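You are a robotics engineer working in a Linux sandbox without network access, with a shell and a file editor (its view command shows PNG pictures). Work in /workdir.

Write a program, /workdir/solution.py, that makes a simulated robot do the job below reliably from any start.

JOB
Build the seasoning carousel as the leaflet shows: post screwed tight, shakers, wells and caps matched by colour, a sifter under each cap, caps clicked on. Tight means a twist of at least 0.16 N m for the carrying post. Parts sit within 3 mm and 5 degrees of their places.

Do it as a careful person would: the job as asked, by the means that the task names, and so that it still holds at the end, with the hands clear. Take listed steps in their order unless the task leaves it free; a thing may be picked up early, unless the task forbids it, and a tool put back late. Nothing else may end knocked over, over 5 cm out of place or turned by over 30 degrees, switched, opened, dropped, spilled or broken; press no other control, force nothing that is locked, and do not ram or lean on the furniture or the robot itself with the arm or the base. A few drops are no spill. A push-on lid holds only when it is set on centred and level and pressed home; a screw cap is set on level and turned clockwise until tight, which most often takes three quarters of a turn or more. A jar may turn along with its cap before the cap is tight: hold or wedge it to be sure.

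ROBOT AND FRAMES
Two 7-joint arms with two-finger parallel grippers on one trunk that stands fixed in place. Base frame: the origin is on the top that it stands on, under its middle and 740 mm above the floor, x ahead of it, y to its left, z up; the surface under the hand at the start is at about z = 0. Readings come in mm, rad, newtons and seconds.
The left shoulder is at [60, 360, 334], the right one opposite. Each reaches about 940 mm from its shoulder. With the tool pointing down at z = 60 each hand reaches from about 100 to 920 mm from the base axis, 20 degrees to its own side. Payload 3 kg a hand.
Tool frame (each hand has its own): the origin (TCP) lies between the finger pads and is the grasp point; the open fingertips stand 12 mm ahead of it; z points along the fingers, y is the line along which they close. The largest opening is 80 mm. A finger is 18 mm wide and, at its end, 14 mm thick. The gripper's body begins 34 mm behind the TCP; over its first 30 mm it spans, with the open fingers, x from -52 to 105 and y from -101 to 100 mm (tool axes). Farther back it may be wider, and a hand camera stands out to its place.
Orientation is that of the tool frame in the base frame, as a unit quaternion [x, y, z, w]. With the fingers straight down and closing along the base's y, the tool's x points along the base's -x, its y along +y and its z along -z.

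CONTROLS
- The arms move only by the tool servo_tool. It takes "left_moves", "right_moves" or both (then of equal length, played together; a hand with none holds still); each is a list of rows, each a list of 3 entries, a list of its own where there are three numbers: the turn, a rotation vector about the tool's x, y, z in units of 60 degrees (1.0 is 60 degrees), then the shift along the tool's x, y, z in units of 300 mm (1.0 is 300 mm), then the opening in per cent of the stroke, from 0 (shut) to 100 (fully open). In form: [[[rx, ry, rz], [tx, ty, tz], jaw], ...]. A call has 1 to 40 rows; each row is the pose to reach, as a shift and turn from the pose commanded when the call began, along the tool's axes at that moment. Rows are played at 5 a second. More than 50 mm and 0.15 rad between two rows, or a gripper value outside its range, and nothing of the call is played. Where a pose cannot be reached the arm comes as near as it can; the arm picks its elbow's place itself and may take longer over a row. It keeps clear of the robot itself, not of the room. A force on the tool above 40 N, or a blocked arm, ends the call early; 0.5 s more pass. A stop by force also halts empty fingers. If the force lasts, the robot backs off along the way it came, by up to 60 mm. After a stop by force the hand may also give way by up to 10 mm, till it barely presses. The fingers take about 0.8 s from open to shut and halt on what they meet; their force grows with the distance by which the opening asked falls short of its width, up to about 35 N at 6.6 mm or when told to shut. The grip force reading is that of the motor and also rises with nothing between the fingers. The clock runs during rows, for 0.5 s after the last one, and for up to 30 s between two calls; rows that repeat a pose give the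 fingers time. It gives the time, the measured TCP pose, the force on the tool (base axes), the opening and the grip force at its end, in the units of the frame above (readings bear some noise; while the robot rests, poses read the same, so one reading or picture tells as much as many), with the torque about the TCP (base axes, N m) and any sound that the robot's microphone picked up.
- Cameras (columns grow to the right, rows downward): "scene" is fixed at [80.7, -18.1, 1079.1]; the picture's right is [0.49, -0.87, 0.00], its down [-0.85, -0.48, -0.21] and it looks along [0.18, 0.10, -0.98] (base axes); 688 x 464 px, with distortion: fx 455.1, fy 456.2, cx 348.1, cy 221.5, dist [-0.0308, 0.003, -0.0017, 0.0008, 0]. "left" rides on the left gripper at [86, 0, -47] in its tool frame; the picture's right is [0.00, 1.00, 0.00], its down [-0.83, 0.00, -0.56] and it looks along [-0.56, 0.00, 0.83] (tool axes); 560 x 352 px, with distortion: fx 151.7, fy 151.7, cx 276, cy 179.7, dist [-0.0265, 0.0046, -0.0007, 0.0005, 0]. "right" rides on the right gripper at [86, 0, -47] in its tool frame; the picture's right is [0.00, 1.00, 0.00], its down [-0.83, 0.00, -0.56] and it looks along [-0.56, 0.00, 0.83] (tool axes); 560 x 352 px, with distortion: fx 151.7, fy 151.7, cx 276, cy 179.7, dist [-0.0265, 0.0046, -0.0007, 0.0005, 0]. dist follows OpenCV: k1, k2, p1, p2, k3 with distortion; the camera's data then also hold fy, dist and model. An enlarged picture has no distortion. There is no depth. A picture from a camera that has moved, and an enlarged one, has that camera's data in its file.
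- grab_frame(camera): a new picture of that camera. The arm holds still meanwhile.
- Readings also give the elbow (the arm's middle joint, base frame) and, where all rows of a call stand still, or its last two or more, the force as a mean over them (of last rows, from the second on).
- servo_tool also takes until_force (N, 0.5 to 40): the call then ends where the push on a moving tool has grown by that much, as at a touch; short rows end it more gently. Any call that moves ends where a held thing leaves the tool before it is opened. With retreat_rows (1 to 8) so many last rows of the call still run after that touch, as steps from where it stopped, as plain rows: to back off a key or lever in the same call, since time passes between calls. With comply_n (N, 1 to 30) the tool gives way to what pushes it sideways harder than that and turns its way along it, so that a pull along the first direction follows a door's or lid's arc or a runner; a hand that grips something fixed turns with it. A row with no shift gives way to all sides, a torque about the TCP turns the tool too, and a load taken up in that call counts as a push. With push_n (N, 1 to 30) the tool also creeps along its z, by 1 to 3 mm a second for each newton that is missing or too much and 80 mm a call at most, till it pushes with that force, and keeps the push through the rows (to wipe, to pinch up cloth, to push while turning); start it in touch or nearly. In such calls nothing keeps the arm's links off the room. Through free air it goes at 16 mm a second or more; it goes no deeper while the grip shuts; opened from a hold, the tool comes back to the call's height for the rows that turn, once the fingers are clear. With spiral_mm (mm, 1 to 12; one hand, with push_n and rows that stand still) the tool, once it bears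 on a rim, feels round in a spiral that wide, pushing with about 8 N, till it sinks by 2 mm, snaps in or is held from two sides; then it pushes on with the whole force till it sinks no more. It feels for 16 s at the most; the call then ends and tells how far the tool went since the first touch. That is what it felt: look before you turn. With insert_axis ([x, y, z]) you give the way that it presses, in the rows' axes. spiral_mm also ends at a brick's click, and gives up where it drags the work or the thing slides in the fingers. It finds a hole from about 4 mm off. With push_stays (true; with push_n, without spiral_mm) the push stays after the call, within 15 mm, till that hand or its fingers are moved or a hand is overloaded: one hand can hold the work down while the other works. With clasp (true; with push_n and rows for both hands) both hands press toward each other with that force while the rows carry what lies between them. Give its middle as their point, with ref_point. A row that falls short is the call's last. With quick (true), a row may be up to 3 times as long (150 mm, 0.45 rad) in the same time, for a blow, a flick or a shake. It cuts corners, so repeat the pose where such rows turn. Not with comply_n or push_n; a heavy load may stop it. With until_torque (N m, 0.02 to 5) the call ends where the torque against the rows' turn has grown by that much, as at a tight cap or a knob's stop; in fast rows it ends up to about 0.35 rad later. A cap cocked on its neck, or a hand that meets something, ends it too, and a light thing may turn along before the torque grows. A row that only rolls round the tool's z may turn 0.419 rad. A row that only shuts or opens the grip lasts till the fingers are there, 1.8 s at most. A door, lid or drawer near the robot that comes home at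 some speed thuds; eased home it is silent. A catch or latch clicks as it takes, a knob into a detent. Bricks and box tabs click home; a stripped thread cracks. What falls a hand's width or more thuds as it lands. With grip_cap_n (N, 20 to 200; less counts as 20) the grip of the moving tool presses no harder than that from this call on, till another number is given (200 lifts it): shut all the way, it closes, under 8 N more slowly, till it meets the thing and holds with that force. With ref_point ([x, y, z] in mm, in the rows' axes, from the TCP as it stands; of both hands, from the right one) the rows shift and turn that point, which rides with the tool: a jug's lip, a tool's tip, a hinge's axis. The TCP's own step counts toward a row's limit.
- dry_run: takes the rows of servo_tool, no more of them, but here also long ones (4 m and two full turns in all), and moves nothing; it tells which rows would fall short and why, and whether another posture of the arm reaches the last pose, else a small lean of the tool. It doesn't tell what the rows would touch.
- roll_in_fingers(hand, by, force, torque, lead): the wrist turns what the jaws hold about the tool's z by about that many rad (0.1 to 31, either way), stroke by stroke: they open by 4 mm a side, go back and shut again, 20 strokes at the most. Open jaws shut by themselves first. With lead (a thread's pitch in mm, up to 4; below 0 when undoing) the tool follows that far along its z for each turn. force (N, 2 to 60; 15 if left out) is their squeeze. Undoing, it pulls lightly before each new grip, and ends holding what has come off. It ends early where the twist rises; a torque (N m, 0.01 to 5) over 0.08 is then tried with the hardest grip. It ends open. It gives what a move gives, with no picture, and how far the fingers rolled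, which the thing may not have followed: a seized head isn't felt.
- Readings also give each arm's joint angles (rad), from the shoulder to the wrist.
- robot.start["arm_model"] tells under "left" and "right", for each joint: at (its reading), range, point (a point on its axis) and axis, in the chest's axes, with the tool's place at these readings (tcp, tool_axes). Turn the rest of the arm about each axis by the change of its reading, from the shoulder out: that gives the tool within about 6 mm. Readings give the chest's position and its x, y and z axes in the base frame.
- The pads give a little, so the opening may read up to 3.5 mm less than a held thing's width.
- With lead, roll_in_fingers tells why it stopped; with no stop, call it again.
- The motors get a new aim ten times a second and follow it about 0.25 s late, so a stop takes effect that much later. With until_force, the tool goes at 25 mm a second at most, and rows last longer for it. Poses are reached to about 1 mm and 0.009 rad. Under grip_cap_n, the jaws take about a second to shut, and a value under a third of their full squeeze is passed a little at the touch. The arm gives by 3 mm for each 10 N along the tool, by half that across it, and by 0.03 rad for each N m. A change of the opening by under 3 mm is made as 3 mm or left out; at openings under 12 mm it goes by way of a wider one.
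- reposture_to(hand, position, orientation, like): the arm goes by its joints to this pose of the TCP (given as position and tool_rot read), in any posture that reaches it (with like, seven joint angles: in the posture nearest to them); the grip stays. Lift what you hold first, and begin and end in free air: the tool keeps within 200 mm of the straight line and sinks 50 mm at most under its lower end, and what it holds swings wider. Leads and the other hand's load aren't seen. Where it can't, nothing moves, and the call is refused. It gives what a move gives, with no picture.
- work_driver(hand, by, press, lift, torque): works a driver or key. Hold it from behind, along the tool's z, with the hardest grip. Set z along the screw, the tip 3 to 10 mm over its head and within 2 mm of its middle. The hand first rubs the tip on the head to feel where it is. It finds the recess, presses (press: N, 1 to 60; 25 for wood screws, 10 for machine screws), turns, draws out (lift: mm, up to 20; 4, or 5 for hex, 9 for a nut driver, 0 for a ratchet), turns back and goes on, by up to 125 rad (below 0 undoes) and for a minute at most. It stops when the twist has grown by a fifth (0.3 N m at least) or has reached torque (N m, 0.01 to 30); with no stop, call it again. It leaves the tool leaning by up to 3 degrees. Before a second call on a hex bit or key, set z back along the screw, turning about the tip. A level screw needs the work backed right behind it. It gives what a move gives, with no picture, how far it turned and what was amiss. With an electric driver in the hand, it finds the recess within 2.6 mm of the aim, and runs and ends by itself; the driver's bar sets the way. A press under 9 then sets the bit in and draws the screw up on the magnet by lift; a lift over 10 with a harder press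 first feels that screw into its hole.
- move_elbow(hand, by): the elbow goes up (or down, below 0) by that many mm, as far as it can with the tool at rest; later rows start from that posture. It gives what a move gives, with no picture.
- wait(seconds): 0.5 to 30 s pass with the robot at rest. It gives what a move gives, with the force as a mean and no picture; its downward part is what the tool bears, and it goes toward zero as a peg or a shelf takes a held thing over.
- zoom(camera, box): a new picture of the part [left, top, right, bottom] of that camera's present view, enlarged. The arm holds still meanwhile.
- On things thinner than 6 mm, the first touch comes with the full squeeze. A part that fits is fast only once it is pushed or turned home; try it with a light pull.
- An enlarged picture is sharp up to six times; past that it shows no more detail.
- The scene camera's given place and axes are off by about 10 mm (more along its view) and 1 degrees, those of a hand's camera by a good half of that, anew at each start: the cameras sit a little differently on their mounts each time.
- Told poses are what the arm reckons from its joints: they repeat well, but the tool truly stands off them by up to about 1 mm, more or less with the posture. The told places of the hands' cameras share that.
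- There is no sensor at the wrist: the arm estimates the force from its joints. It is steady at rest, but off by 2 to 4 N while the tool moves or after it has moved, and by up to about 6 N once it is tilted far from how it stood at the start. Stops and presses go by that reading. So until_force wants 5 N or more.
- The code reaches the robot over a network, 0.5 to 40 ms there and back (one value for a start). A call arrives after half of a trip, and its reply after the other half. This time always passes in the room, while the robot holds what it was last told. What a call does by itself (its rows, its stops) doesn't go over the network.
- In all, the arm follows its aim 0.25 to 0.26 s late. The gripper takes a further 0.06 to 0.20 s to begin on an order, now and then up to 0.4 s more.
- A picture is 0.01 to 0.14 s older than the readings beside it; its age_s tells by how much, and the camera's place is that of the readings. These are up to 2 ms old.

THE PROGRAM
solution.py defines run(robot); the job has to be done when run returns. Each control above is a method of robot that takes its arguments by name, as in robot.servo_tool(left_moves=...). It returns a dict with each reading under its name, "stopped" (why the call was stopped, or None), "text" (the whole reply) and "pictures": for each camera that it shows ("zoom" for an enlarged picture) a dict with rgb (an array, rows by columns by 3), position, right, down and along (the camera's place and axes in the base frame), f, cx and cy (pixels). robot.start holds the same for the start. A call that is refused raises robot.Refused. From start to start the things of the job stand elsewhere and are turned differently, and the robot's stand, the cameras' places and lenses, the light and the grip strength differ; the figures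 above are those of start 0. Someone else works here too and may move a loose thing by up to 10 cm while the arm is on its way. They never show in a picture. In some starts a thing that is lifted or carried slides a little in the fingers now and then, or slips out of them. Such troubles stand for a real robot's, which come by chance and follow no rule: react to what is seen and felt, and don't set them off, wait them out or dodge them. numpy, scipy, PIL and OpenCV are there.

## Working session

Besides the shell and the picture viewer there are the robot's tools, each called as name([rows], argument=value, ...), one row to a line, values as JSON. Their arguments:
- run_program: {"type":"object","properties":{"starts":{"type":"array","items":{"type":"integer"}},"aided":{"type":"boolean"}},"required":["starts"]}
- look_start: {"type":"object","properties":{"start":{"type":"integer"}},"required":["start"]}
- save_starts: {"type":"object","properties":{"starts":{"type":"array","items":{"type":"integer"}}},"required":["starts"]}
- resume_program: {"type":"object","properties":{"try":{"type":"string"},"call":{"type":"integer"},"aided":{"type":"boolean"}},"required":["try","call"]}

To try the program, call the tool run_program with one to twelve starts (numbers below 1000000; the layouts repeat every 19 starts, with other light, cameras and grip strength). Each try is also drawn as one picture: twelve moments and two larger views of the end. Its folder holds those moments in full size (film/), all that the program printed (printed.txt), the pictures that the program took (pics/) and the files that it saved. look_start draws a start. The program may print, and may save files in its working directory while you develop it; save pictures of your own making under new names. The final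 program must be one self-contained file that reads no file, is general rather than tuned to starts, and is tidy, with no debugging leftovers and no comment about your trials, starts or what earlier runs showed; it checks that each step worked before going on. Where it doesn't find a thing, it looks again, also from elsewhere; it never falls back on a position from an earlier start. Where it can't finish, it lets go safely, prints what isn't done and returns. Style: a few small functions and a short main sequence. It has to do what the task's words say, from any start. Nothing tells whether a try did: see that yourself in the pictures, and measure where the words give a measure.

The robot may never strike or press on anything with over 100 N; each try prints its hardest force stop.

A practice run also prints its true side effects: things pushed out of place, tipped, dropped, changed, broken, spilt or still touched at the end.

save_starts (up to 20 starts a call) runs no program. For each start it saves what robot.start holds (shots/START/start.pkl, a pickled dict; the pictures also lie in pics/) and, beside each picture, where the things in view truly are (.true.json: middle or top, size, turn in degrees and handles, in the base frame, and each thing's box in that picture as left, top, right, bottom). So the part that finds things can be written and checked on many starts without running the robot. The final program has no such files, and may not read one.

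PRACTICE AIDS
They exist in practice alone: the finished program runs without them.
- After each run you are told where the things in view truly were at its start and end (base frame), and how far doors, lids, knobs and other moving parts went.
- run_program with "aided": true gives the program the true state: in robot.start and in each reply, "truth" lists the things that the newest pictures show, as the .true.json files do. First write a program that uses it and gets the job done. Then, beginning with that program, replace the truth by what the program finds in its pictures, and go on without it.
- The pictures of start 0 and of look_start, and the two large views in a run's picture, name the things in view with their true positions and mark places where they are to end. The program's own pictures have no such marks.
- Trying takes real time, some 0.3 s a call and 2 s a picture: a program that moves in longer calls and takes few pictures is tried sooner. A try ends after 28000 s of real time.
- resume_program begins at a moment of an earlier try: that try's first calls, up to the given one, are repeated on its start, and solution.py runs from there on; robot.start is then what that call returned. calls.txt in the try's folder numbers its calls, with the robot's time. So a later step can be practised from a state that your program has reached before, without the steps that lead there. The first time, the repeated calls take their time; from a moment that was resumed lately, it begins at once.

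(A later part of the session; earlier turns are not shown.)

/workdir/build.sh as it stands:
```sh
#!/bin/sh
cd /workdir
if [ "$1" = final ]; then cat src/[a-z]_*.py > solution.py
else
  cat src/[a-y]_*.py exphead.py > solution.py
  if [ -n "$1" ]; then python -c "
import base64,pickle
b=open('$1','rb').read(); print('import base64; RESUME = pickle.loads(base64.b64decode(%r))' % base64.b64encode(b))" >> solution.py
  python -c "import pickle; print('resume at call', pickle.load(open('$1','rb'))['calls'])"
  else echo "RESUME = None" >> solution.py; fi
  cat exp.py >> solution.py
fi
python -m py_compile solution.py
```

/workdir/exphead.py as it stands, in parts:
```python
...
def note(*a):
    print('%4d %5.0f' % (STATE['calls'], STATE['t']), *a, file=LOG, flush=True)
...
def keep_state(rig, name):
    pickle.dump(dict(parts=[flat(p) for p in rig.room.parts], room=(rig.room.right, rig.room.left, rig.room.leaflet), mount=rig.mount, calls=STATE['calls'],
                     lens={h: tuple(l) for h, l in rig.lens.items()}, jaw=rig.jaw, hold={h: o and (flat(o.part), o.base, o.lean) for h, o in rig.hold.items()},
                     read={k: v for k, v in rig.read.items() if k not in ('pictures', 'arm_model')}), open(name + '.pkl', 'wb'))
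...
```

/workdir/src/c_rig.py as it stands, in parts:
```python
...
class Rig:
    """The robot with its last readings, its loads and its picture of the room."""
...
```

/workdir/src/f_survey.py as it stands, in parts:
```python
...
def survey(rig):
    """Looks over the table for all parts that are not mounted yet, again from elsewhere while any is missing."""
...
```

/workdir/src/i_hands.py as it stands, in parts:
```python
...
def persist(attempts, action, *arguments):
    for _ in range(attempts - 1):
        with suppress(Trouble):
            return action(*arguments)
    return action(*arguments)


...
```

```bash
cd /workdir; ./lg.sh 021 200; grep -h "TRUE" runs/021*/log.txt | awk '{ $1="";$2=""; print}' | sed 's/at \[.*\] q/q/' | python -c "
import sys,re
import numpy as np
for l in sys.stdin:
    m=re.search(r'TRUE \((.*)\) tilt (.*)',l); v=np.array(m.group(1).split(),float)
    if np.abs(v).max()>1.5 or float(m.group(2))>1: print(re.sub(' +',' ',l.strip()))
"
```

```text
== 021_start2
84 STEP 0 bearing
100 SURVEY 18
111 ref
128 STEP 1 turntable
139 ref
151 PLAN turntable [414. -428. 0.] -> [301. -211. 25.] None 1.9s
166 ref
178 PLAN turntable [361. -480. -0.] -> [301. -211. 25.] None 2.0s
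178 !! fit_part the turntable cannot be brought to its seat
179 PLAN turntable [361. -480. -0.] -> [301. -211. 25.] None 1.9s
191 ref
203 PLAN turntable [360. -480. -0.] -> [301. -211. 25.] None 1.7s
203 !! fit_part the turntable cannot be brought to its seat
204 PLAN turntable [360. -480. -0.] -> [301. -211. 25.] None 1.6s
217 ref
229 PLAN turntable [360. -480. 0.] -> [301. -211. 25.] None 1.7s
229 !! fit_part the turntable cannot be brought to its seat
230 PLAN turntable [360. -480. 0.] -> [301. -211. 25.] None 1.9s
240 ref
252 PLAN turntable [360. -480. 0.] -> [301. -211. 25.] None 1.9s
252 !! fit_part the turntable cannot be brought to its seat
252 ^^^^^^^^^^^^^^^^^^^^^^^^
<run_path>.Trouble: the turntable cannot be brought to its seat
== 021_start3
87 STEP 0 bearing
104 SURVEY 18
114 ref
120 loc foot [300.6 190. 0.2] d [0.1 -0.6 0.2] q 0.33 #4
131 STEP 1 turntable
142 ref
149 lower [-1. 0. 28.7] w 33.0
152 servo_tool right {'push_n': 8, 'spiral_mm': 3, } [300.7 190.6 48.1] F [0.8 -1.2 -2.] T [0.05 0.07 -0.13] w 32.8 the right tool went since the first touch: [-0.6, -0.5, -28.8] | stopped in row 3 (right
160 STEP 2 post
171 ref
180 lower [-0.3 -0.4 5.1] w 31.5
181 roll fingers rolled: 16.406 | strokes: 6
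182 roll fingers rolled: 8.482 | strokes: 5 | stopped: the twist at the wrist rose to the torque asked for
189 STEP 3 shaker blue
206 ref
223 STEP 4 shaker yellow
229 loc yellow shaker [402.9 665.9 -0.1] d [-0.1 3.9 -0.1] q 0.63 #30
236 ref
248 hold yellow shaker [0. 0. 0. 0.] at [313.7 123.7 32.7] q 0.34 #35 TRUE (0.1 0.4 0.3) tilt 0
253 STEP 5 shaker red
266 ref
282 STEP 6 shaker black
294 ref
305 hold black shaker [-1. 0. -8.5 2.] at [330.4 252. 24.4] q 0.21 #49 TRUE (-0.3 -0.4 0.1) tilt 0
310 STEP 7 shaker green
326 ref
345 STEP 8 sifter blue
346 PLAN sifter [166. 266. 0.] -> [244. 159. 93.] None 1.5s
346 PLAN sifter [166. 266. 0.] -> [360. -4. 0.] None 1.5s
346 PLAN sifter [166. 266. 0.] -> [320. -64. 0.] None 1.3s
346 PLAN sifter [166. 266. 0.] -> [400. -64. 0.] None 1.5s
346 PLAN sifter [166. 266. 0.] -> [440. -4. 0.] None 1.3s
346 PLAN sifter [166. 266. 0.] -> [240. -84. 0.] None 1.4s
346 PLAN sifter [166. 266. 0.] -> [360. -124. 0.] None 1.3s
346 !! fit_part the sifter is out of reach
346 PLAN sifter [166. 266. 0.] -> [244. 159. 93.] None 1.1s
346 PLAN sifter [166. 266. 0.] -> [360. -4. 0.] None 1.1s
346 PLAN sifter [166. 266. 0.] -> [320. -64. 0.] None 1.1s
346 PLAN sifter [166. 266. 0.] -> [400. -64. 0.] None 1.6s
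346 PLAN sifter [166. 266. 0.] -> [440. -4. 0.] None 1.5s
346 PLAN sifter [166. 266. 0.] -> [240. -84. 0.] None 1.3s
346 PLAN sifter [166. 266. 0.] -> [360. -124. 0.] None 1.2s
346 !! fit_part the sifter is out of reach
346 PLAN sifter [166. 266. 0.] -> [244. 159. 93.] None 1.2s
346 PLAN sifter [166. 266. 0.] -> [360. -4. 0.] None 1.1s
346 PLAN sifter [166. 266. 0.] -> [320. -64. 0.] None 1.4s
346 PLAN sifter [166. 266. 0.] -> [400. -64. 0.] None 1.3s
346 PLAN sifter [166. 266. 0.] -> [440. -4. 0.] None 1.3s
346 PLAN sifter [166. 266. 0.] -> [240. -84. 0.] None 1.1s
346 PLAN sifter [166. 266. 0.] -> [360. -124. 0.] None 1.3s
346 !! fit_part the sifter is out of reach
346 PLAN sifter [166. 266. 0.] -> [244. 159. 93.] None 1.2s
346 PLAN sifter [166. 266. 0.] -> [360. -4. 0.] None 0.9s
346 PLAN sifter [166. 266. 0.] -> [320. -64. 0.] None 0.8s
346 PLAN sifter [166. 266. 0.] -> [400. -64. 0.] None 0.8s
346 PLAN sifter [166. 266. 0.] -> [440. -4. 0.] None 0.8s
346 PLAN sifter [166. 266. 0.] -> [240. -84. 0.] None 0.8s
346 PLAN sifter [166. 266. 0.] -> [360. -124. 0.] None 0.8s
346 !! fit_part the sifter is out of reach
346 ents)
<run_path>.Trouble: the sifter is out of reach
== 021_start4
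86 STEP 0 bearing
102 SURVEY 18
112 ref
129 STEP 1 turntable
143 ref
170 ref
170 hold turntable [0. 0. 0. 0.] at [379.2 -24.7 -0.3] q 0.32 #15 TRUE (-0.8 0.2 0.3) tilt 0
175 hold turntable [0. 0. 0. 0.] at [299.7 189.3 153.1] q 0.30 #16 TRUE (-0.0 0.4 -0.1) tilt 0
179 hold turntable [0. 0. 0. 0.] at [299.5 190. 24.7] q 0.28 #17 TRUE (-0.4 0.3 0.3) tilt 0
184 STEP 2 post
186 PLAN post [496. -191. 0.] -> [299. 190. 56.] None 0.2s
186 PLAN post [496. -191. 0.] -> [300. -16. 0.] None 0.1s
186 PLAN post [496. -191. 0.] -> [300. -96. 0.] None 0.1s
186 PLAN post [496. -191. 0.] -> [300. -176. 0.] None 0.1s
186 PLAN post [496. -191. 0.] -> [240. -136. 0.] None 0.1s
186 PLAN post [496. -191. 0.] -> [240. 24. 0.] None 0.1s
186 PLAN post [496. -191. 0.] -> [340. 44. 0.] None 0.1s
186 !! fit_part the post is out of reach
186 PLAN post [496. -191. 0.] -> [299. 190. 56.] None 0.1s
186 PLAN post [496. -191. 0.] -> [300. -16. 0.] None 0.1s
186 PLAN post [496. -191. 0.] -> [300. -96. 0.] None 0.1s
186 PLAN post [496. -191. 0.] -> [300. -176. 0.] None 0.1s
186 PLAN post [496. -191. 0.] -> [240. -136. 0.] None 0.1s
186 PLAN post [496. -191. 0.] -> [240. 24. 0.] None 0.1s
186 PLAN post [496. -191. 0.] -> [340. 44. 0.] None 0.1s
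186 !! fit_part the post is out of reach
186 PLAN post [496. -191. 0.] -> [299. 190. 56.] None 0.1s
186 PLAN post [496. -191. 0.] -> [300. -16. 0.] None 0.1s
186 PLAN post [496. -191. 0.] -> [300. -96. 0.] None 0.1s
186 PLAN post [496. -191. 0.] -> [300. -176. 0.] None 0.1s
186 PLAN post [496. -191. 0.] -> [240. -136. 0.] None 0.1s
186 PLAN post [496. -191. 0.] -> [240. 24. 0.] None 0.1s
186 PLAN post [496. -191. 0.] -> [340. 44. 0.] None 0.2s
186 !! fit_part the post is out of reach
186 PLAN post [496. -191. 0.] -> [299. 190. 56.] None 0.1s
186 PLAN post [496. -191. 0.] -> [300. -16. 0.] None 0.1s
186 PLAN post [496. -191. 0.] -> [300. -96. 0.] None 0.1s
186 PLAN post [496. -191. 0.] -> [300. -176. 0.] None 0.1s
186 PLAN post [496. -191. 0.] -> [240. -136. 0.] None 0.1s
186 PLAN post [496. -191. 0.] -> [240. 24. 0.] None 0.1s
186 PLAN post [496. -191. 0.] -> [340. 44. 0.] None 0.1s
186 !! fit_part the post is out of reach
186 uments)
<run_path>.Trouble: the post is out of reach
== 021_start5
85 STEP 0 bearing
102 SURVEY 18
112 ref
129 STEP 1 turntable
140 ref
155 STEP 2 post
166 ref
175 lower [-0. 0. 5.7] w 32.0
176 roll fingers rolled: 16.406 | strokes: 6
177 roll fingers rolled: 8.587 | strokes: 5 | stopped: the twist at the wrist rose to the torque asked for
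184 STEP 3 shaker blue
203 ref
215 hold blue shaker [0. 0. 0. 0.] at [263.5 133.7 32.4] q 0.34 #27 TRUE (-0.4 -0.5 0.6) tilt 0
220 STEP 4 shaker yellow
225 loc yellow shaker [386. 609.4 0.2] d [2. 4.4 0.2] q 0.58 #29
232 ref
249 STEP 5 shaker red
260 ref
276 STEP 6 shaker black
290 ref
306 STEP 7 shaker green
322 ref
339 STEP 8 sifter blue
340 PLAN sifter [160. 231. 0.] -> [266. 133. 93.] None 1.0s
340 PLAN sifter [160. 231. 0.] -> [320. -8. 0.] None 1.0s
340 PLAN sifter [160. 231. 0.] -> [380. -48. 0.] None 0.9s
340 PLAN sifter [160. 231. 0.] -> [280. -68. 0.] None 1.0s
340 PLAN sifter [160. 231. 0.] -> [420. 12. 0.] None 1.0s
340 PLAN sifter [160. 231. 0.] -> [340. -108. 0.] None 1.0s
340 PLAN sifter [160. 231. 0.] -> [420. -108. 0.] None 0.9s
340 !! fit_part the sifter is out of reach
340 PLAN sifter [160. 231. 0.] -> [266. 133. 93.] None 0.9s
340 PLAN sifter [160. 231. 0.] -> [320. -8. 0.] None 0.9s
340 PLAN sifter [160. 231. 0.] -> [380. -48. 0.] None 0.9s
340 PLAN sifter [160. 231. 0.] -> [280. -68. 0.] None 0.9s
340 PLAN sifter [160. 231. 0.] -> [420. 12. 0.] None 1.0s
340 PLAN sifter [160. 231. 0.] -> [340. -108. 0.] None 0.9s
340 PLAN sifter [160. 231. 0.] -> [420. -108. 0.] None 0.9s
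340 !! fit_part the sifter is out of reach
340 PLAN sifter [160. 231. 0.] -> [266. 133. 93.] None 0.9s
340 PLAN sifter [160. 231. 0.] -> [320. -8. 0.] None 0.9s
340 PLAN sifter [160. 231. 0.] -> [380. -48. 0.] None 0.9s
340 PLAN sifter [160. 231. 0.] -> [280. -68. 0.] None 0.9s
340 PLAN sifter [160. 231. 0.] -> [420. 12. 0.] None 0.9s
340 PLAN sifter [160. 231. 0.] -> [340. -108. 0.] None 0.9s
340 PLAN sifter [160. 231. 0.] -> [420. -108. 0.] None 0.9s
340 !! fit_part the sifter is out of reach
340 PLAN sifter [160. 231. 0.] -> [266. 133. 93.] None 0.9s
340 PLAN sifter [160. 231. 0.] -> [320. -8. 0.] None 1.0s
340 PLAN sifter [160. 231. 0.] -> [380. -48. 0.] None 0.9s
340 PLAN sifter [160. 231. 0.] -> [280. -68. 0.] None 0.9s
340 PLAN sifter [160. 231. 0.] -> [420. 12. 0.] None 1.0s
340 PLAN sifter [160. 231. 0.] -> [340. -108. 0.] None 1.1s
340 PLAN sifter [160. 231. 0.] -> [420. -108. 0.] None 1.1s
340 !! fit_part the sifter is out of reach
340 ents)
<run_path>.Trouble: the sifter is out of reach
== 021_start6
87 STEP 0 bearing
103 SURVEY 18
113 ref
118 loc foot [299.5 39.9 -0.] d [0.1 -0.3 -0.] q 0.34 #4
129 STEP 1 turntable
145 ref
168 ref
175 lower [0.2 -0.2 1.6] w 33.8
182 STEP 2 post
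191 loc post [534.7 -347.7 -0.1] d [4.7 2.3 -0.1] q 0.60 #19
198 ref
207 lower [0.5 0.7 5.1] w 31.8
208 roll fingers rolled: 17.628 | strokes: 7
209 roll fingers rolled: 7.243 | strokes: 5 | stopped: the twist at the wrist rose to the torque asked for
216 STEP 3 shaker blue
234 ref
252 STEP 4 shaker yellow
257 loc yellow shaker [372.1 472.5 0.1] d [4.1 2.5 0.1] q 0.60 #34
264 ref
280 STEP 5 shaker red
293 ref
310 STEP 6 shaker black
321 ref
338 STEP 7 shaker green
353 ref
372 STEP 8 sifter blue
373 PLAN sifter [110. 54. 0.] -> [235. 15. 93.] right -15 cost 4.7 3.5s
373 PLAN sifter [110. 54. 0.] -> [400. -128. 0.] None 1.6s
373 PLAN sifter [110. 54. 0.] -> [340. -168. 0.] None 1.7s
373 PLAN sifter [110. 54. 0.] -> [420. 192. 0.] None 2.2s
373 PLAN sifter [110. 54. 0.] -> [460. -168. 0.] None 2.2s
373 PLAN sifter [110. 54. 0.] -> [400. -208. 0.] None 2.2s
373 PLAN sifter [110. 54. 0.] -> [260. -148. 0.] None 2.1s
373 !! fit_part the sifter is out of reach
373 PLAN sifter [110. 54. 0.] -> [235. 15. 93.] right -15 cost 4.7 4.1s
373 PLAN sifter [110. 54. 0.] -> [400. -128. 0.] None 2.5s
373 PLAN sifter [110. 54. 0.] -> [340. -168. 0.] None 2.3s
373 PLAN sifter [110. 54. 0.] -> [420. 192. 0.] None 2.2s
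373 PLAN sifter [110. 54. 0.] -> [460. -168. 0.] None 2.2s
373 PLAN sifter [110. 54. 0.] -> [400. -208. 0.] None 1.8s
373 PLAN sifter [110. 54. 0.] -> [260. -148. 0.] None 2.1s
373 !! fit_part the sifter is out of reach
373 PLAN sifter [110. 54. 0.] -> [235. 15. 93.] right -15 cost 4.7 4.2s
373 PLAN sifter [110. 54. 0.] -> [400. -128. 0.] None 1.5s
373 PLAN sifter [110. 54. 0.] -> [340. -168. 0.] None 1.4s
373 PLAN sifter [110. 54. 0.] -> [420. 192. 0.] None 1.4s
373 PLAN sifter [110. 54. 0.] -> [460. -168. 0.] None 1.4s
373 PLAN sifter [110. 54. 0.] -> [400. -208. 0.] None 1.4s
373 PLAN sifter [110. 54. 0.] -> [260. -148. 0.] None 1.4s
373 !! fit_part the sifter is out of reach
373 PLAN sifter [110. 54. 0.] -> [235. 15. 93.] right -15 cost 4.7 3.1s
373 PLAN sifter [110. 54. 0.] -> [400. -128. 0.] None 1.5s
373 PLAN sifter [110. 54. 0.] -> [340. -168. 0.] None 1.5s
373 PLAN sifter [110. 54. 0.] -> [420. 192. 0.] None 1.5s
373 PLAN sifter [110. 54. 0.] -> [460. -168. 0.] None 1.4s
373 PLAN sifter [110. 54. 0.] -> [400. -208. 0.] None 1.5s
373 PLAN sifter [110. 54. 0.] -> [260. -148. 0.] None 1.5s
373 !! fit_part the sifter is out of reach
373 ents)
<run_path>.Trouble: the sifter is out of reach
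== 021_start7
86 STEP 0 bearing
103 SURVEY 18
113 ref
131 STEP 1 turntable
142 ref
156 STEP 2 post
167 ref
176 lower [-0. 0. 4.6] w 32.0
177 roll fingers rolled: 21.118 | strokes: 7
178 roll fingers rolled: 3.979 | strokes: 5 | stopped: the twist at the wrist rose to the torque asked for
185 STEP 3 shaker blue
203 ref
220 STEP 4 shaker yellow
233 ref
250 STEP 5 shaker red
264 ref
281 STEP 6 shaker black
294 ref
310 STEP 7 shaker green
325 ref
344 STEP 8 sifter blue
345 PLAN sifter [163. 283. 0.] -> [248. 150. 93.] None 0.9s
345 PLAN sifter [163. 283. 0.] -> [340. 0. 0.] None 1.0s
345 PLAN sifter [163. 283. 0.] -> [280. -40. 0.] None 1.2s
345 PLAN sifter [163. 283. 0.] -> [380. -60. 0.] None 1.2s
345 PLAN sifter [163. 283. 0.] -> [420. 0. 0.] None 1.3s
345 PLAN sifter [163. 283. 0.] -> [320. -100. 0.] None 1.1s
345 PLAN sifter [163. 283. 0.] -> [460. -60. 0.] None 1.1s
345 !! fit_part the sifter is out of reach
345 PLAN sifter [163. 283. 0.] -> [248. 150. 93.] None 1.3s
345 PLAN sifter [163. 283. 0.] -> [340. 0. 0.] None 1.1s
345 PLAN sifter [163. 283. 0.] -> [280. -40. 0.] None 1.2s
345 PLAN sifter [163. 283. 0.] -> [380. -60. 0.] None 1.2s
345 PLAN sifter [163. 283. 0.] -> [420. 0. 0.] None 1.2s
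345 PLAN sifter [163. 283. 0.] -> [320. -100. 0.] None 1.2s
345 PLAN sifter [163. 283. 0.] -> [460. -60. 0.] None 0.7s
345 !! fit_part the sifter is out of reach
345 PLAN sifter [163. 283. 0.] -> [248. 150. 93.] None 0.6s
345 PLAN sifter [163. 283. 0.] -> [340. 0. 0.] None 0.7s
345 PLAN sifter [163. 283. 0.] -> [280. -40. 0.] None 1.0s
345 PLAN sifter [163. 283. 0.] -> [380. -60. 0.] None 1.1s
345 PLAN sifter [163. 283. 0.] -> [420. 0. 0.] None 1.1s
345 PLAN sifter [163. 283. 0.] -> [320. -100. 0.] None 1.0s
345 PLAN sifter [163. 283. 0.] -> [460. -60. 0.] None 1.3s
345 !! fit_part the sifter is out of reach
345 PLAN sifter [163. 283. 0.] -> [248. 150. 93.] None 1.1s
345 PLAN sifter [163. 283. 0.] -> [340. 0. 0.] None 1.0s
345 PLAN sifter [163. 283. 0.] -> [280. -40. 0.] None 1.2s
345 PLAN sifter [163. 283. 0.] -> [380. -60. 0.] None 1.3s
345 PLAN sifter [163. 283. 0.] -> [420. 0. 0.] None 1.0s
345 PLAN sifter [163. 283. 0.] -> [320. -100. 0.] None 1.2s
345 PLAN sifter [163. 283. 0.] -> [460. -60. 0.] None 1.0s
345 !! fit_part the sifter is out of reach
345 ents)
<run_path>.Trouble: the sifter is out of reach
hold red shaker [0. 0. 0. 0.] q 0.50 #11 TRUE (1.7 -0.6 0.2) tilt 0
hold turntable [0. 0. 0. 0.] q 0.51 #31 TRUE (-1.8 0.0 0.1) tilt 0
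hold post [0. 0. 0. 0.] q 0.75 #19 TRUE (1.7 -0.2 0.1) tilt 0
hold bearing [0. 0. 0. 0.] q 0.80 #5 TRUE (-1.6 0.1 0.4) tilt 1
```

```bash
cd /workdir && cp exp.py exp_full.py && cat > exp.py <<'E'

def run(robot):
    rig = Rig(robot)
    try:
        persist(3, find_room, rig)
        for hand in ('right', 'left'): persist(3, calibrate, rig, hand, rig.room.parts[0])
        survey(rig)
        keep_state(rig, 'surveyed')
    except Exception:
        note(traceback.format_exc()[-500:]); print('failed'); keep_state(rig, 'failed')
E
./build.sh; cp exp_full.py exp.py
```

```text
(no output)
```

run_program(starts=[0,8,9,10,11,12,13,14,15,16,17,18], aided=true)

```text
start 0: the program ran to its end; ended at 131 s after 100 calls; force stops 0; side effects: none; picture: runs/022_start0/film.png
truly, at the start (base frame, mm): thrust bearing middle [306.0, -245.0, 5.0], turned -78.0 degrees; turntable middle [380.0, -25.0, 15.0], turned -70.0 degrees; salt shaker middle [410.0, 364.0, 34.0], turned -75.0 degrees; sifter middle [116.0, 247.0, 8.0], turned -111.0 degrees; sugar shaker middle [315.0, 650.0, 34.0], turned -108.0 degrees; sifter middle [189.0, 262.0, 8.0], turned -74.0 degrees; chilli shaker middle [294.0, 331.0, 34.0], turned -97.0 degrees; sifter middle [167.0, 460.0, 8.0], turned -95.0 degrees; pepper shaker middle [370.0, 579.0, 34.0], turned -92.0 degrees; sifter middle [300.0, 541.0, 8.0], turned -82.0 degrees; cumin shaker middle [292.0, 442.0, 34.0], turned -85.0 degrees; sifter middle [100.0, 620.0, 8.0], turned -94.0 degrees; carrying post middle [390.0, -247.0, 54.0], turned -66.0 degrees; shaker cap middle [123.0, -189.0, 11.0], turned -85.0 degrees; shaker cap middle [128.0, 101.0, 11.0], turned -90.0 degrees; shaker cap middle [132.0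, -7.0, 11.0], turned -95.0 degrees
truly, at the end (base frame, mm): thrust bearing middle [306.0, -245.0, 5.0], turned -78.0 degrees; turntable middle [380.0, -25.0, 15.0], turned -70.0 degrees; salt shaker middle [410.0, 364.0, 34.0], turned -75.0 degrees; sifter middle [116.0, 247.0, 8.0], turned -111.0 degrees; sugar shaker middle [315.0, 650.0, 34.0], turned -108.0 degrees; sifter middle [189.0, 262.0, 8.0], turned -74.0 degrees; chilli shaker middle [294.0, 331.0, 34.0], turned -97.0 degrees; sifter middle [167.0, 460.0, 8.0], turned -95.0 degrees; pepper shaker middle [370.0, 579.0, 34.0], turned -92.0 degrees; sifter middle [300.0, 541.0, 8.0], turned -82.0 degrees; cumin shaker middle [292.0, 442.0, 34.0], turned -85.0 degrees; carrying post middle [390.0, -247.0, 54.0], turned -66.0 degrees; shaker cap middle [123.0, -189.0, 11.0], turned -85.0 degrees; shaker cap middle [128.0, 101.0, 11.0], turned -90.0 degrees; shaker cap middle [132.0, -7.0, 11.0], turned -95.0 degrees; shaker cap middle [218.0, -213.0, 11.0], turned -122.0 degrees

start 8: the program ran to its end; ended at 137 s after 101 calls; force stops 0; side effects: none; picture: runs/022_start8/film.png
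truly, at the start (base frame, mm): thrust bearing middle [314.0, -239.0, 5.0], turned -55.0 degrees; turntable middle [380.0, -25.0, 15.0], turned -70.0 degrees; salt shaker middle [400.0, 504.0, 34.0], turned -118.0 degrees; sifter middle [147.0, 261.0, 8.0], turned -113.0 degrees; sugar shaker middle [311.0, 665.0, 34.0], turned -95.0 degrees; sifter middle [322.0, 348.0, 8.0], turned -124.0 degrees; chilli shaker middle [432.0, 294.0, 34.0], turned -89.0 degrees; sifter middle [192.0, 461.0, 8.0], turned -89.0 degrees; pepper shaker middle [287.0, 590.0, 34.0], turned -85.0 degrees; sifter middle [217.0, 530.0, 8.0], turned -101.0 degrees; cumin shaker middle [318.0, 440.0, 34.0], turned -111.0 degrees; carrying post middle [459.0, -207.0, 54.0], turned -88.0 degrees; shaker cap middle [104.0, -80.0, 11.0], turned -83.0 degrees; shaker cap middle [138.0, 132.0, 11.0], turned -109.0 degrees; shaker cap middle [159.0, 48.0, 11.0], turned -73.0 degrees; shaker cap middle [124.0, -210.0, 11.0], turned -78.0 degrees
truly, at the end (base frame, mm): thrust bearing middle [314.0, -239.0, 5.0], turned -55.0 degrees; turntable middle [380.0, -25.0, 15.0], turned -70.0 degrees; salt shaker middle [400.0, 504.0, 34.0], turned -118.0 degrees; sifter middle [147.0, 261.0, 8.0], turned -113.0 degrees; sugar shaker middle [311.0, 665.0, 34.0], turned -95.0 degrees; sifter middle [322.0, 348.0, 8.0], turned -124.0 degrees; chilli shaker middle [432.0, 294.0, 34.0], turned -89.0 degrees; sifter middle [192.0, 461.0, 8.0], turned -89.0 degrees; pepper shaker middle [287.0, 590.0, 34.0], turned -85.0 degrees; sifter middle [217.0, 530.0, 8.0], turned -101.0 degrees; cumin shaker middle [318.0, 440.0, 34.0], turned -111.0 degrees; sifter middle [130.0, 558.0, 8.0], turned -121.0 degrees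; carrying post middle [459.0, -207.0, 54.0], turned -88.0 degrees; shaker cap middle [104.0, -80.0, 11.0], turned -83.0 degrees; shaker cap middle [138.0, 132.0, 11.0], turned -109.0 degrees; shaker cap middle [159.0, 48.0, 11.0], turned -73.0 degrees

start 9: the program did not end by itself; ended at 134 s after 102 calls; force stops 0; side effects: none; picture: runs/022_start9/film.png
truly, at the start (base frame, mm): thrust bearing middle [306.0, -612.0, 5.0], turned -94.0 degrees; turntable middle [426.0, -457.0, 15.0], turned -90.0 degrees; salt shaker middle [344.0, 81.0, 34.0], turned -99.0 degrees; sugar shaker middle [424.0, 227.0, 34.0], turned -107.0 degrees; chilli shaker middle [316.0, -74.0, 34.0], turned -86.0 degrees; sifter middle [114.0, 58.0, 8.0], turned -78.0 degrees; pepper shaker middle [345.0, 182.0, 34.0], turned -71.0 degrees; sifter middle [135.0, 138.0, 8.0], turned -68.0 degrees; cumin shaker middle [296.0, 10.0, 34.0], turned -79.0 degrees; sifter middle [239.0, 101.0, 8.0], turned -73.0 degrees; carrying post middle [413.0, -612.0, 54.0], turned -97.0 degrees; shaker cap middle [119.0, -508.0, 11.0], turned -108.0 degrees; shaker cap middle [217.0, -331.0, 11.0], turned -111.0 degrees; shaker cap middle [283.0, -416.0, 11.0], turned -91.0 degrees; shaker cap middle [188.0, -685.0, 11.0], turned -88.0 degrees; shaker cap middle [209.0, -504.0, 11.0], turned -61.0 degrees
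truly, at the end (base frame, mm): thrust bearing middle [306.0, -612.0, 5.0], turned -94.0 degrees; turntable middle [426.0, -457.0, 15.0], turned -90.0 degrees; salt shaker middle [344.0, 81.0, 34.0], turned -99.0 degrees; sifter middle [168.0, -181.0, 8.0], turned -93.0 degrees; sugar shaker middle [424.0, 227.0, 34.0], turned -107.0 degrees; sifter middle [203.0, -21.0, 8.0], turned -59.0 degrees; chilli shaker middle [316.0, -74.0, 34.0], turned -86.0 degrees; sifter middle [114.0, 58.0, 8.0], turned -78.0 degrees; pepper shaker middle [345.0, 182.0, 34.0], turned -71.0 degrees; sifter middle [135.0, 138.0, 8.0], turned -68.0 degrees; cumin shaker middle [296.0, 10.0, 34.0], turned -79.0 degrees; sifter middle [239.0, 101.0, 8.0], turned -73.0 degrees; carrying post middle [413.0, -612.0, 54.0], turned -97.0 degrees; shaker cap middle [119.0, -508.0, 11.0], turned -108.0 degrees; shaker cap middle [217.0, -331.0, 11.0], turned -111.0 degrees; shaker cap middle [283.0, -416.0, 11.0], turned -91.0 degrees

start 10: the program ran to its end; ended at 137 s after 102 calls; force stops 0; side effects: none; picture: runs/022_start10/film.png
truly, at the start (base frame, mm): thrust bearing middle [338.0, -195.0, 5.0], turned -98.0 degrees; turntable middle [437.0, -29.0, 15.0], turned -92.0 degrees; salt shaker middle [312.0, 465.0, 34.0], turned -102.0 degrees; sifter middle [163.0, 297.0, 8.0], turned -98.0 degrees; sugar shaker middle [434.0, 655.0, 34.0], turned -126.0 degrees; sifter middle [183.0, 379.0, 8.0], turned -87.0 degrees; chilli shaker middle [303.0, 324.0, 34.0], turned -96.0 degrees; sifter middle [143.0, 452.0, 8.0], turned -101.0 degrees; pepper shaker middle [313.0, 589.0, 34.0], turned -112.0 degrees; sifter middle [125.0, 535.0, 8.0], turned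 -61.0 degrees; cumin shaker middle [307.0, 395.0, 34.0], turned -105.0 degrees; sifter middle [216.0, 613.0, 8.0], turned -81.0 degrees; carrying post middle [511.0, -185.0, 54.0], turned -111.0 degrees; shaker cap middle [224.0, -178.0, 11.0], turned -80.0 degrees; shaker cap middle [116.0, 169.0, 11.0], turned -116.0 degrees; shaker cap middle [142.0, 27.0, 11.0], turned -88.0 degrees
truly, at the end (base frame, mm): thrust bearing middle [338.0, -195.0, 5.0], turned -98.0 degrees; turntable middle [437.0, -29.0, 15.0], turned -92.0 degrees; salt shaker middle [312.0, 465.0, 34.0], turned -102.0 degrees; sifter middle [163.0, 297.0, 8.0], turned -98.0 degrees; sugar shaker middle [434.0, 655.0, 34.0], turned -126.0 degrees; sifter middle [183.0, 379.0, 8.0], turned -87.0 degrees; chilli shaker middle [303.0, 324.0, 34.0], turned -96.0 degrees; sifter middle [143.0, 452.0, 8.0], turned -101.0 degrees; pepper shaker middle [313.0, 589.0, 34.0], turned -112.0 degrees; sifter middle [125.0, 535.0, 8.0], turned -61.0 degrees; cumin shaker middle [307.0, 395.0, 34.0], turned -105.0 degrees; sifter middle [216.0, 613.0, 8.0], turned -81.0 degrees; carrying post middle [511.0, -185.0, 54.0], turned -111.0 degrees; shaker cap middle [224.0, -178.0, 11.0], turned -80.0 degrees; shaker cap middle [116.0, 169.0, 11.0], turned -116.0 degrees; shaker cap middle [142.0, 27.0, 11.0], turned -88.0 degrees

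start 11: the program did not end by itself; ended at 11 s after 9 calls; force stops 0; side effects: none; picture: runs/022_start11/film.png
truly, at the start (base frame, mm): thrust bearing middle [333.0, -211.0, 5.0], turned -78.0 degrees; turntable middle [452.0, -29.0, 15.0], turned -69.0 degrees; salt shaker middle [395.0, 385.0, 34.0], turned -89.0 degrees; sifter middle [186.0, 263.0, 8.0], turned -80.0 degrees; sugar shaker middle [291.0, 618.0, 34.0], turned -78.0 degrees; sifter middle [244.0, 376.0, 8.0], turned -79.0 degrees; chilli shaker middle [309.0, 305.0, 34.0], turned -97.0 degrees; sifter middle [117.0, 459.0, 8.0], turned -99.0 degrees; pepper shaker middle [340.0, 537.0, 34.0], turned -103.0 degrees; sifter middle [154.0, 566.0, 8.0], turned -110.0 degrees; cumin shaker middle [332.0, 426.0, 34.0], turned -86.0 degrees; sifter middle [167.0, 637.0, 8.0], turned -89.0 degrees; carrying post middle [411.0, -228.0, 54.0], turned -102.0 degrees; shaker cap middle [140.0, -175.0, 11.0], turned -104.0 degrees; shaker cap middle [126.0, 174.0, 11.0], turned -94.0 degrees; shaker cap middle [220.0, 36.0, 11.0], turned -53.0 degrees
truly, at the end (base frame, mm): thrust bearing middle [333.0, -211.0, 5.0], turned -78.0 degrees; turntable middle [452.0, -29.0, 15.0], turned -69.0 degrees; salt shaker middle [395.0, 385.0, 34.0], turned -89.0 degrees; sifter middle [186.0, 263.0, 8.0], turned -80.0 degrees; sugar shaker middle [291.0, 618.0, 34.0], turned -78.0 degrees; sifter middle [244.0, 376.0, 8.0], turned -79.0 degrees; chilli shaker middle [309.0, 305.0, 34.0], turned -97.0 degrees; sifter middle [117.0, 459.0, 8.0], turned -99.0 degrees; pepper shaker middle [340.0, 537.0, 34.0], turned -103.0 degrees; sifter middle [154.0, 566.0, 8.0], turned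 -110.0 degrees; cumin shaker middle [332.0, 426.0, 34.0], turned -86.0 degrees; sifter middle [167.0, 637.0, 8.0], turned -89.0 degrees; carrying post middle [411.0, -228.0, 54.0], turned -102.0 degrees; shaker cap middle [140.0, -175.0, 11.0], turned -104.0 degrees; shaker cap middle [126.0, 174.0, 11.0], turned -94.0 degrees; shaker cap middle [220.0, 36.0, 11.0], turned -53.0 degrees

start 12: the program did not end by itself; ended at 140 s after 103 calls; force stops 0; side effects: none; picture: runs/022_start12/film.png
truly, at the start (base frame, mm): thrust bearing middle [323.0, -219.0, 5.0], turned -62.0 degrees; turntable middle [391.0, -28.0, 15.0], turned -65.0 degrees; salt shaker middle [405.0, 420.0, 34.0], turned -88.0 degrees; sifter middle [148.0, 252.0, 8.0], turned -102.0 degrees; sugar shaker middle [317.0, 624.0, 34.0], turned -86.0 degrees; sifter middle [224.0, 313.0, 8.0], turned -117.0 degrees; chilli shaker middle [401.0, 315.0, 34.0], turned -76.0 degrees; sifter middle [300.0, 444.0, 8.0], turned -74.0 degrees; pepper shaker middle [360.0, 515.0, 34.0], turned -91.0 degrees; cumin shaker middle [314.0, 344.0, 34.0], turned -71.0 degrees; sifter middle [227.0, 536.0, 8.0], turned -98.0 degrees; carrying post middle [458.0, -194.0, 54.0], turned -75.0 degrees; shaker cap middle [175.0, -173.0, 11.0], turned -87.0 degrees; shaker cap middle [186.0, 68.0, 11.0], turned -63.0 degrees; shaker cap middle [125.0, -8.0, 11.0], turned -89.0 degrees; shaker cap middle [240.0, -261.0, 11.0], turned -76.0 degrees
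truly, at the end (base frame, mm): thrust bearing middle [323.0, -219.0, 5.0], turned -62.0 degrees; turntable middle [391.0, -28.0, 15.0], turned -65.0 degrees; salt shaker middle [405.0, 420.0, 34.0], turned -88.0 degrees; sifter middle [148.0, 252.0, 8.0], turned -102.0 degrees; sugar shaker middle [317.0, 624.0, 34.0], turned -86.0 degrees; sifter middle [224.0, 313.0, 8.0], turned -117.0 degrees; chilli shaker middle [401.0, 315.0, 34.0], turned -76.0 degrees; sifter middle [300.0, 444.0, 8.0], turned -74.0 degrees; pepper shaker middle [360.0, 515.0, 34.0], turned -91.0 degrees; sifter middle [133.0, 516.0, 8.0], turned -70.0 degrees; cumin shaker middle [314.0, 344.0, 34.0], turned -71.0 degrees; sifter middle [227.0, 536.0, 8.0], turned -98.0 degrees; carrying post middle [458.0, -194.0, 54.0], turned -75.0 degrees; shaker cap middle [175.0, -173.0, 11.0], turned -87.0 degrees; shaker cap middle [186.0, 68.0, 11.0], turned -63.0 degrees; shaker cap middle [125.0, -8.0, 11.0], turned -89.0 degrees

start 13: the program ran to its end; ended at 134 s after 100 calls; force stops 0; side effects: none; picture: runs/022_start13/film.png
truly, at the start (base frame, mm): thrust bearing middle [301.0, -637.0, 5.0], turned -111.0 degrees; turntable middle [380.0, -425.0, 15.0], turned -70.0 degrees; salt shaker middle [332.0, 85.0, 34.0], turned -96.0 degrees; sifter middle [196.0, -93.0, 8.0], turned -77.0 degrees; sugar shaker middle [323.0, 256.0, 34.0], turned -72.0 degrees; sifter middle [98.0, -47.0, 8.0], turned -55.0 degrees; chilli shaker middle [297.0, -97.0, 34.0], turned -102.0 degrees; sifter middle [109.0, 37.0, 8.0], turned -51.0 degrees; pepper shaker middle [343.0, 172.0, 34.0], turned -117.0 degrees; sifter middle [258.0, 80.0, 8.0], turned -122.0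 degrees; cumin shaker middle [368.0, 10.0, 34.0], turned -78.0 degrees; sifter middle [112.0, 137.0, 8.0], turned -77.0 degrees; carrying post middle [435.0, -625.0, 54.0], turned -109.0 degrees; shaker cap middle [144.0, -260.0, 11.0], turned -95.0 degrees; shaker cap middle [199.0, -341.0, 11.0], turned -79.0 degrees; shaker cap middle [168.0, -693.0, 11.0], turned -120.0 degrees
truly, at the end (base frame, mm): thrust bearing middle [301.0, -637.0, 5.0], turned -111.0 degrees; turntable middle [380.0, -425.0, 15.0], turned -70.0 degrees; salt shaker middle [332.0, 85.0, 34.0], turned -96.0 degrees; sifter middle [196.0, -93.0, 8.0], turned -77.0 degrees; sugar shaker middle [323.0, 256.0, 34.0], turned -72.0 degrees; sifter middle [98.0, -47.0, 8.0], turned -55.0 degrees; chilli shaker middle [297.0, -97.0, 34.0], turned -102.0 degrees; sifter middle [109.0, 37.0, 8.0], turned -51.0 degrees; pepper shaker middle [343.0, 172.0, 34.0], turned -117.0 degrees; sifter middle [258.0, 80.0, 8.0], turned -122.0 degrees; cumin shaker middle [368.0, 10.0, 34.0], turned -78.0 degrees; sifter middle [112.0, 137.0, 8.0], turned -77.0 degrees; carrying post middle [435.0, -625.0, 54.0], turned -109.0 degrees; shaker cap middle [97.0, -516.0, 11.0], turned -98.0 degrees; shaker cap middle [144.0, -260.0, 11.0], turned -95.0 degrees; shaker cap middle [199.0, -341.0, 11.0], turned -79.0 degrees

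start 14: the program ran to its end; ended at 132 s after 100 calls; force stops 0; side effects: none; picture: runs/022_start14/film.png
truly, at the start (base frame, mm): thrust bearing middle [323.0, -300.0, 5.0], turned -92.0 degrees; turntable middle [392.0, -127.0, 15.0], turned -74.0 degrees; salt shaker middle [418.0, 314.0, 34.0], turned -125.0 degrees; sifter middle [181.0, 154.0, 8.0], turned -63.0 degrees; sugar shaker middle [423.0, 397.0, 34.0], turned -129.0 degrees; sifter middle [169.0, 220.0, 8.0], turned -90.0 degrees; chilli shaker middle [430.0, 216.0, 34.0], turned -68.0 degrees; sifter middle [153.0, 283.0, 8.0], turned -89.0 degrees; pepper shaker middle [407.0, 480.0, 34.0], turned -103.0 degrees; sifter middle [332.0, 465.0, 8.0], turned -94.0 degrees; cumin shaker middle [336.0, 326.0, 34.0], turned -96.0 degrees; sifter middle [303.0, 556.0, 8.0], turned -90.0 degrees; carrying post middle [395.0, -336.0, 54.0], turned -93.0 degrees; shaker cap middle [122.0, -200.0, 11.0], turned -96.0 degrees; shaker cap middle [207.0, -29.0, 11.0], turned -88.0 degrees; shaker cap middle [135.0, -99.0, 11.0], turned -73.0 degrees
truly, at the end (base frame, mm): thrust bearing middle [323.0, -300.0, 5.0], turned -92.0 degrees; turntable middle [392.0, -127.0, 15.0], turned -74.0 degrees; salt shaker middle [418.0, 314.0, 34.0], turned -125.0 degrees; sifter middle [181.0, 154.0, 8.0], turned -63.0 degrees; sugar shaker middle [423.0, 397.0, 34.0], turned -129.0 degrees; sifter middle [169.0, 220.0, 8.0], turned -90.0 degrees; chilli shaker middle [430.0, 216.0, 34.0], turned -68.0 degrees; sifter middle [153.0, 283.0, 8.0], turned -89.0 degrees; pepper shaker middle [407.0, 480.0, 34.0], turned -103.0 degrees; sifter middle [332.0, 465.0, 8.0], turned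 -94.0 degrees; cumin shaker middle [336.0, 326.0, 34.0], turned -96.0 degrees; sifter middle [303.0, 556.0, 8.0], turned -90.0 degrees; carrying post middle [395.0, -336.0, 54.0], turned -93.0 degrees; shaker cap middle [122.0, -200.0, 11.0], turned -96.0 degrees; shaker cap middle [207.0, -29.0, 11.0], turned -88.0 degrees; shaker cap middle [135.0, -99.0, 11.0], turned -73.0 degrees

start 15: the program ran to its end; ended at 134 s after 102 calls; force stops 0; side effects: none; picture: runs/022_start15/film.png
truly, at the start (base frame, mm): thrust bearing middle [304.0, -514.0, 5.0], turned -74.0 degrees; turntable middle [399.0, -336.0, 15.0], turned -78.0 degrees; salt shaker middle [410.0, 156.0, 34.0], turned -79.0 degrees; sifter middle [136.0, -85.0, 8.0], turned -99.0 degrees; sugar shaker middle [336.0, 369.0, 34.0], turned -84.0 degrees; sifter middle [117.0, 75.0, 8.0], turned -79.0 degrees; chilli shaker middle [394.0, 28.0, 34.0], turned -75.0 degrees; sifter middle [342.0, 153.0, 8.0], turned -102.0 degrees; pepper shaker middle [329.0, 226.0, 34.0], turned -64.0 degrees; sifter middle [145.0, 234.0, 8.0], turned -120.0 degrees; cumin shaker middle [313.0, 61.0, 34.0], turned -76.0 degrees; sifter middle [175.0, 317.0, 8.0], turned -99.0 degrees; carrying post middle [397.0, -534.0, 54.0], turned -81.0 degrees; shaker cap middle [165.0, -227.0, 11.0], turned -111.0 degrees; shaker cap middle [236.0, -315.0, 11.0], turned -91.0 degrees; shaker cap middle [237.0, -434.0, 11.0], turned -104.0 degrees
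truly, at the end (base frame, mm): thrust bearing middle [304.0, -514.0, 5.0], turned -74.0 degrees; turntable middle [399.0, -336.0, 15.0], turned -78.0 degrees; salt shaker middle [410.0, 156.0, 34.0], turned -79.0 degrees; sifter middle [136.0, -85.0, 8.0], turned -99.0 degrees; sugar shaker middle [336.0, 369.0, 34.0], turned -84.0 degrees; sifter middle [117.0, 75.0, 8.0], turned -79.0 degrees; chilli shaker middle [394.0, 28.0, 34.0], turned -75.0 degrees; sifter middle [342.0, 153.0, 8.0], turned -102.0 degrees; pepper shaker middle [329.0, 226.0, 34.0], turned -64.0 degrees; sifter middle [145.0, 234.0, 8.0], turned -120.0 degrees; cumin shaker middle [313.0, 61.0, 34.0], turned -76.0 degrees; sifter middle [175.0, 317.0, 8.0], turned -99.0 degrees; carrying post middle [397.0, -534.0, 54.0], turned -81.0 degrees; shaker cap middle [108.0, -478.0, 11.0], turned -100.0 degrees; shaker cap middle [165.0, -227.0, 11.0], turned -111.0 degrees; shaker cap middle [236.0, -315.0, 11.0], turned -91.0 degrees

start 16: the program ran to its end; ended at 134 s after 101 calls; force stops 0; side effects: none; picture: runs/022_start16/film.png
truly, at the start (base frame, mm): thrust bearing middle [328.0, -225.0, 5.0], turned -100.0 degrees; turntable middle [435.0, -25.0, 15.0], turned -69.0 degrees; salt shaker middle [346.0, 479.0, 34.0], turned -82.0 degrees; sifter middle [143.0, 228.0, 8.0], turned -112.0 degrees; sugar shaker middle [387.0, 575.0, 34.0], turned -105.0 degrees; sifter middle [231.0, 305.0, 8.0], turned -111.0 degrees; chilli shaker middle [390.0, 327.0, 34.0], turned -69.0 degrees; sifter middle [169.0, 465.0, 8.0], turned -80.0 degrees; pepper shaker middle [311.0, 580.0, 34.0], turned -105.0 degrees; sifter middle [276.0, 481.0, 8.0], turned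 -73.0 degrees; cumin shaker middle [293.0, 384.0, 34.0], turned -115.0 degrees; sifter middle [142.0, 625.0, 8.0], turned -105.0 degrees; carrying post middle [419.0, -238.0, 54.0], turned -107.0 degrees; shaker cap middle [144.0, -195.0, 11.0], turned -95.0 degrees; shaker cap middle [182.0, 155.0, 11.0], turned -77.0 degrees; shaker cap middle [186.0, 42.0, 11.0], turned -73.0 degrees
truly, at the end (base frame, mm): thrust bearing middle [328.0, -225.0, 5.0], turned -100.0 degrees; turntable middle [435.0, -25.0, 15.0], turned -69.0 degrees; salt shaker middle [346.0, 479.0, 34.0], turned -82.0 degrees; sifter middle [143.0, 228.0, 8.0], turned -112.0 degrees; sugar shaker middle [387.0, 575.0, 34.0], turned -105.0 degrees; sifter middle [231.0, 305.0, 8.0], turned -111.0 degrees; chilli shaker middle [390.0, 327.0, 34.0], turned -69.0 degrees; sifter middle [169.0, 465.0, 8.0], turned -80.0 degrees; pepper shaker middle [311.0, 580.0, 34.0], turned -105.0 degrees; sifter middle [276.0, 481.0, 8.0], turned -73.0 degrees; cumin shaker middle [293.0, 384.0, 34.0], turned -115.0 degrees; sifter middle [142.0, 625.0, 8.0], turned -105.0 degrees; carrying post middle [419.0, -238.0, 54.0], turned -107.0 degrees; shaker cap middle [144.0, -195.0, 11.0], turned -95.0 degrees; shaker cap middle [182.0, 155.0, 11.0], turned -77.0 degrees; shaker cap middle [186.0, 42.0, 11.0], turned -73.0 degrees

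start 17: the program ran to its end; ended at 133 s after 101 calls; force stops 0; side effects: none; picture: runs/022_start17/film.png
truly, at the start (base frame, mm): thrust bearing middle [333.0, -511.0, 5.0], turned -84.0 degrees; turntable middle [390.0, -329.0, 15.0], turned -68.0 degrees; salt shaker middle [391.0, 163.0, 34.0], turned -76.0 degrees; sifter middle [183.0, -51.0, 8.0], turned -75.0 degrees; sugar shaker middle [387.0, 359.0, 34.0], turned -89.0 degrees; sifter middle [100.0, 59.0, 8.0], turned -109.0 degrees; chilli shaker middle [445.0, -93.0, 34.0], turned -87.0 degrees; sifter middle [168.0, 120.0, 8.0], turned -79.0 degrees; pepper shaker middle [433.0, 268.0, 34.0], turned -67.0 degrees; sifter middle [241.0, 144.0, 8.0], turned -112.0 degrees; cumin shaker middle [383.0, 24.0, 34.0], turned -122.0 degrees; sifter middle [205.0, 233.0, 8.0], turned -57.0 degrees; carrying post middle [416.0, -506.0, 54.0], turned -54.0 degrees; shaker cap middle [186.0, -234.0, 11.0], turned -117.0 degrees; shaker cap middle [187.0, -318.0, 11.0], turned -88.0 degrees; shaker cap middle [215.0, -411.0, 11.0], turned -93.0 degrees
truly, at the end (base frame, mm): thrust bearing middle [333.0, -511.0, 5.0], turned -84.0 degrees; turntable middle [390.0, -329.0, 15.0], turned -68.0 degrees; salt shaker middle [391.0, 163.0, 34.0], turned -76.0 degrees; sifter middle [183.0, -51.0, 8.0], turned -75.0 degrees; sugar shaker middle [387.0, 359.0, 34.0], turned -89.0 degrees; sifter middle [100.0, 59.0, 8.0], turned -109.0 degrees; chilli shaker middle [445.0, -93.0, 34.0], turned -87.0 degrees; sifter middle [168.0, 120.0, 8.0], turned -79.0 degrees; pepper shaker middle [433.0, 268.0, 34.0], turned -67.0 degrees; sifter middle [241.0, 144.0, 8.0], turned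 -112.0 degrees; cumin shaker middle [383.0, 24.0, 34.0], turned -122.0 degrees; sifter middle [205.0, 233.0, 8.0], turned -57.0 degrees; carrying post middle [416.0, -506.0, 54.0], turned -54.0 degrees; shaker cap middle [142.0, -444.0, 11.0], turned -85.0 degrees; shaker cap middle [186.0, -234.0, 11.0], turned -117.0 degrees; shaker cap middle [187.0, -318.0, 11.0], turned -88.0 degrees

start 18: the program ran to its end; ended at 135 s after 103 calls; force stops 0; side effects: none; picture: runs/022_start18/film.png
truly, at the start (base frame, mm): thrust bearing middle [328.0, -220.0, 5.0], turned -93.0 degrees; turntable middle [384.0, -27.0, 15.0], turned -68.0 degrees; salt shaker middle [415.0, 449.0, 34.0], turned -58.0 degrees; sifter middle [163.0, 246.0, 8.0], turned -123.0 degrees; sugar shaker middle [373.0, 635.0, 34.0], turned -56.0 degrees; sifter middle [206.0, 377.0, 8.0], turned -61.0 degrees; chilli shaker middle [331.0, 310.0, 34.0], turned -67.0 degrees; sifter middle [303.0, 379.0, 8.0], turned -89.0 degrees; pepper shaker middle [292.0, 533.0, 34.0], turned -83.0 degrees; cumin shaker middle [438.0, 271.0, 34.0], turned -100.0 degrees; sifter middle [188.0, 523.0, 8.0], turned -112.0 degrees; carrying post middle [428.0, -202.0, 54.0], turned -70.0 degrees; shaker cap middle [124.0, -83.0, 11.0], turned -99.0 degrees; shaker cap middle [184.0, 164.0, 11.0], turned -84.0 degrees; shaker cap middle [214.0, 34.0, 11.0], turned -66.0 degrees; shaker cap middle [169.0, -199.0, 11.0], turned -61.0 degrees
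truly, at the end (base frame, mm): thrust bearing middle [328.0, -220.0, 5.0], turned -93.0 degrees; turntable middle [384.0, -27.0, 15.0], turned -68.0 degrees; salt shaker middle [415.0, 449.0, 34.0], turned -58.0 degrees; sifter middle [163.0, 246.0, 8.0], turned -123.0 degrees; sugar shaker middle [373.0, 635.0, 34.0], turned -56.0 degrees; sifter middle [206.0, 377.0, 8.0], turned -61.0 degrees; chilli shaker middle [331.0, 310.0, 34.0], turned -67.0 degrees; sifter middle [303.0, 379.0, 8.0], turned -89.0 degrees; pepper shaker middle [292.0, 533.0, 34.0], turned -83.0 degrees; sifter middle [141.0, 447.0, 8.0], turned -69.0 degrees; cumin shaker middle [438.0, 271.0, 34.0], turned -100.0 degrees; sifter middle [188.0, 523.0, 8.0], turned -112.0 degrees; carrying post middle [428.0, -202.0, 54.0], turned -70.0 degrees; shaker cap middle [124.0, -83.0, 11.0], turned -99.0 degrees; shaker cap middle [184.0, 164.0, 11.0], turned -84.0 degrees; shaker cap middle [214.0, 34.0, 11.0], turned -66.0 degrees
```

```bash
cd /workdir; for s in 9 11 12; do echo == $s; ls runs/022_start$s | tr '\n' ' '; cat runs/022_start$s/printed.txt | head -20; cut -c1-200 runs/022_start$s/log.txt; tail -3 runs/022_start$s/calls.txt; done; free -m; df -h /workdir /tmp | cat; du -sh runs
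```

```text
== 9
calls.txt film film.png log.txt ov pics printed.txt solution.py   46    60 CAL right [-5.9   5.55 -7.41] [ 0.03 -0.15 -0.32] [ 299.68 -210.      0.  ]
  86   114 CAL left [-1.3   2.16 -5.93] [-0.38 -0.78 -0.38] [ 300.02 -210.18    0.  ]
100 132.7 s reposture_to
101 133.7 s wait
102 133.7 s zoom
== 11
calls.txt film film.png log.txt ov pics printed.txt solution.py 7 10.2 s reposture_to
8 11.2 s wait
9 11.2 s zoom
== 12
calls.txt film film.png log.txt ov pics printed.txt solution.py   46    65 CAL right [-5.34  0.5   5.  ] [-0.22 -0.14 -0.18] [300.32 190.09   0.  ]
  86   120 CAL left [ 4.08  6.67 -9.34] [ 0.07 -0.05  0.16] [300.11 190.56   0.  ]
101 138.6 s reposture_to
102 139.6 s wait
103 139.7 s zoom
               total        used        free      shared  buff/cache   available
Mem:            3984         374        3380          13         450        3610
Swap:              0           0           0
Filesystem      Size  Used Avail Use% Mounted on
/dev/vda        252G  2.9G   79G   4% /
/dev/vda        252G  2.9G   79G   4% /
1.2G	runs
```

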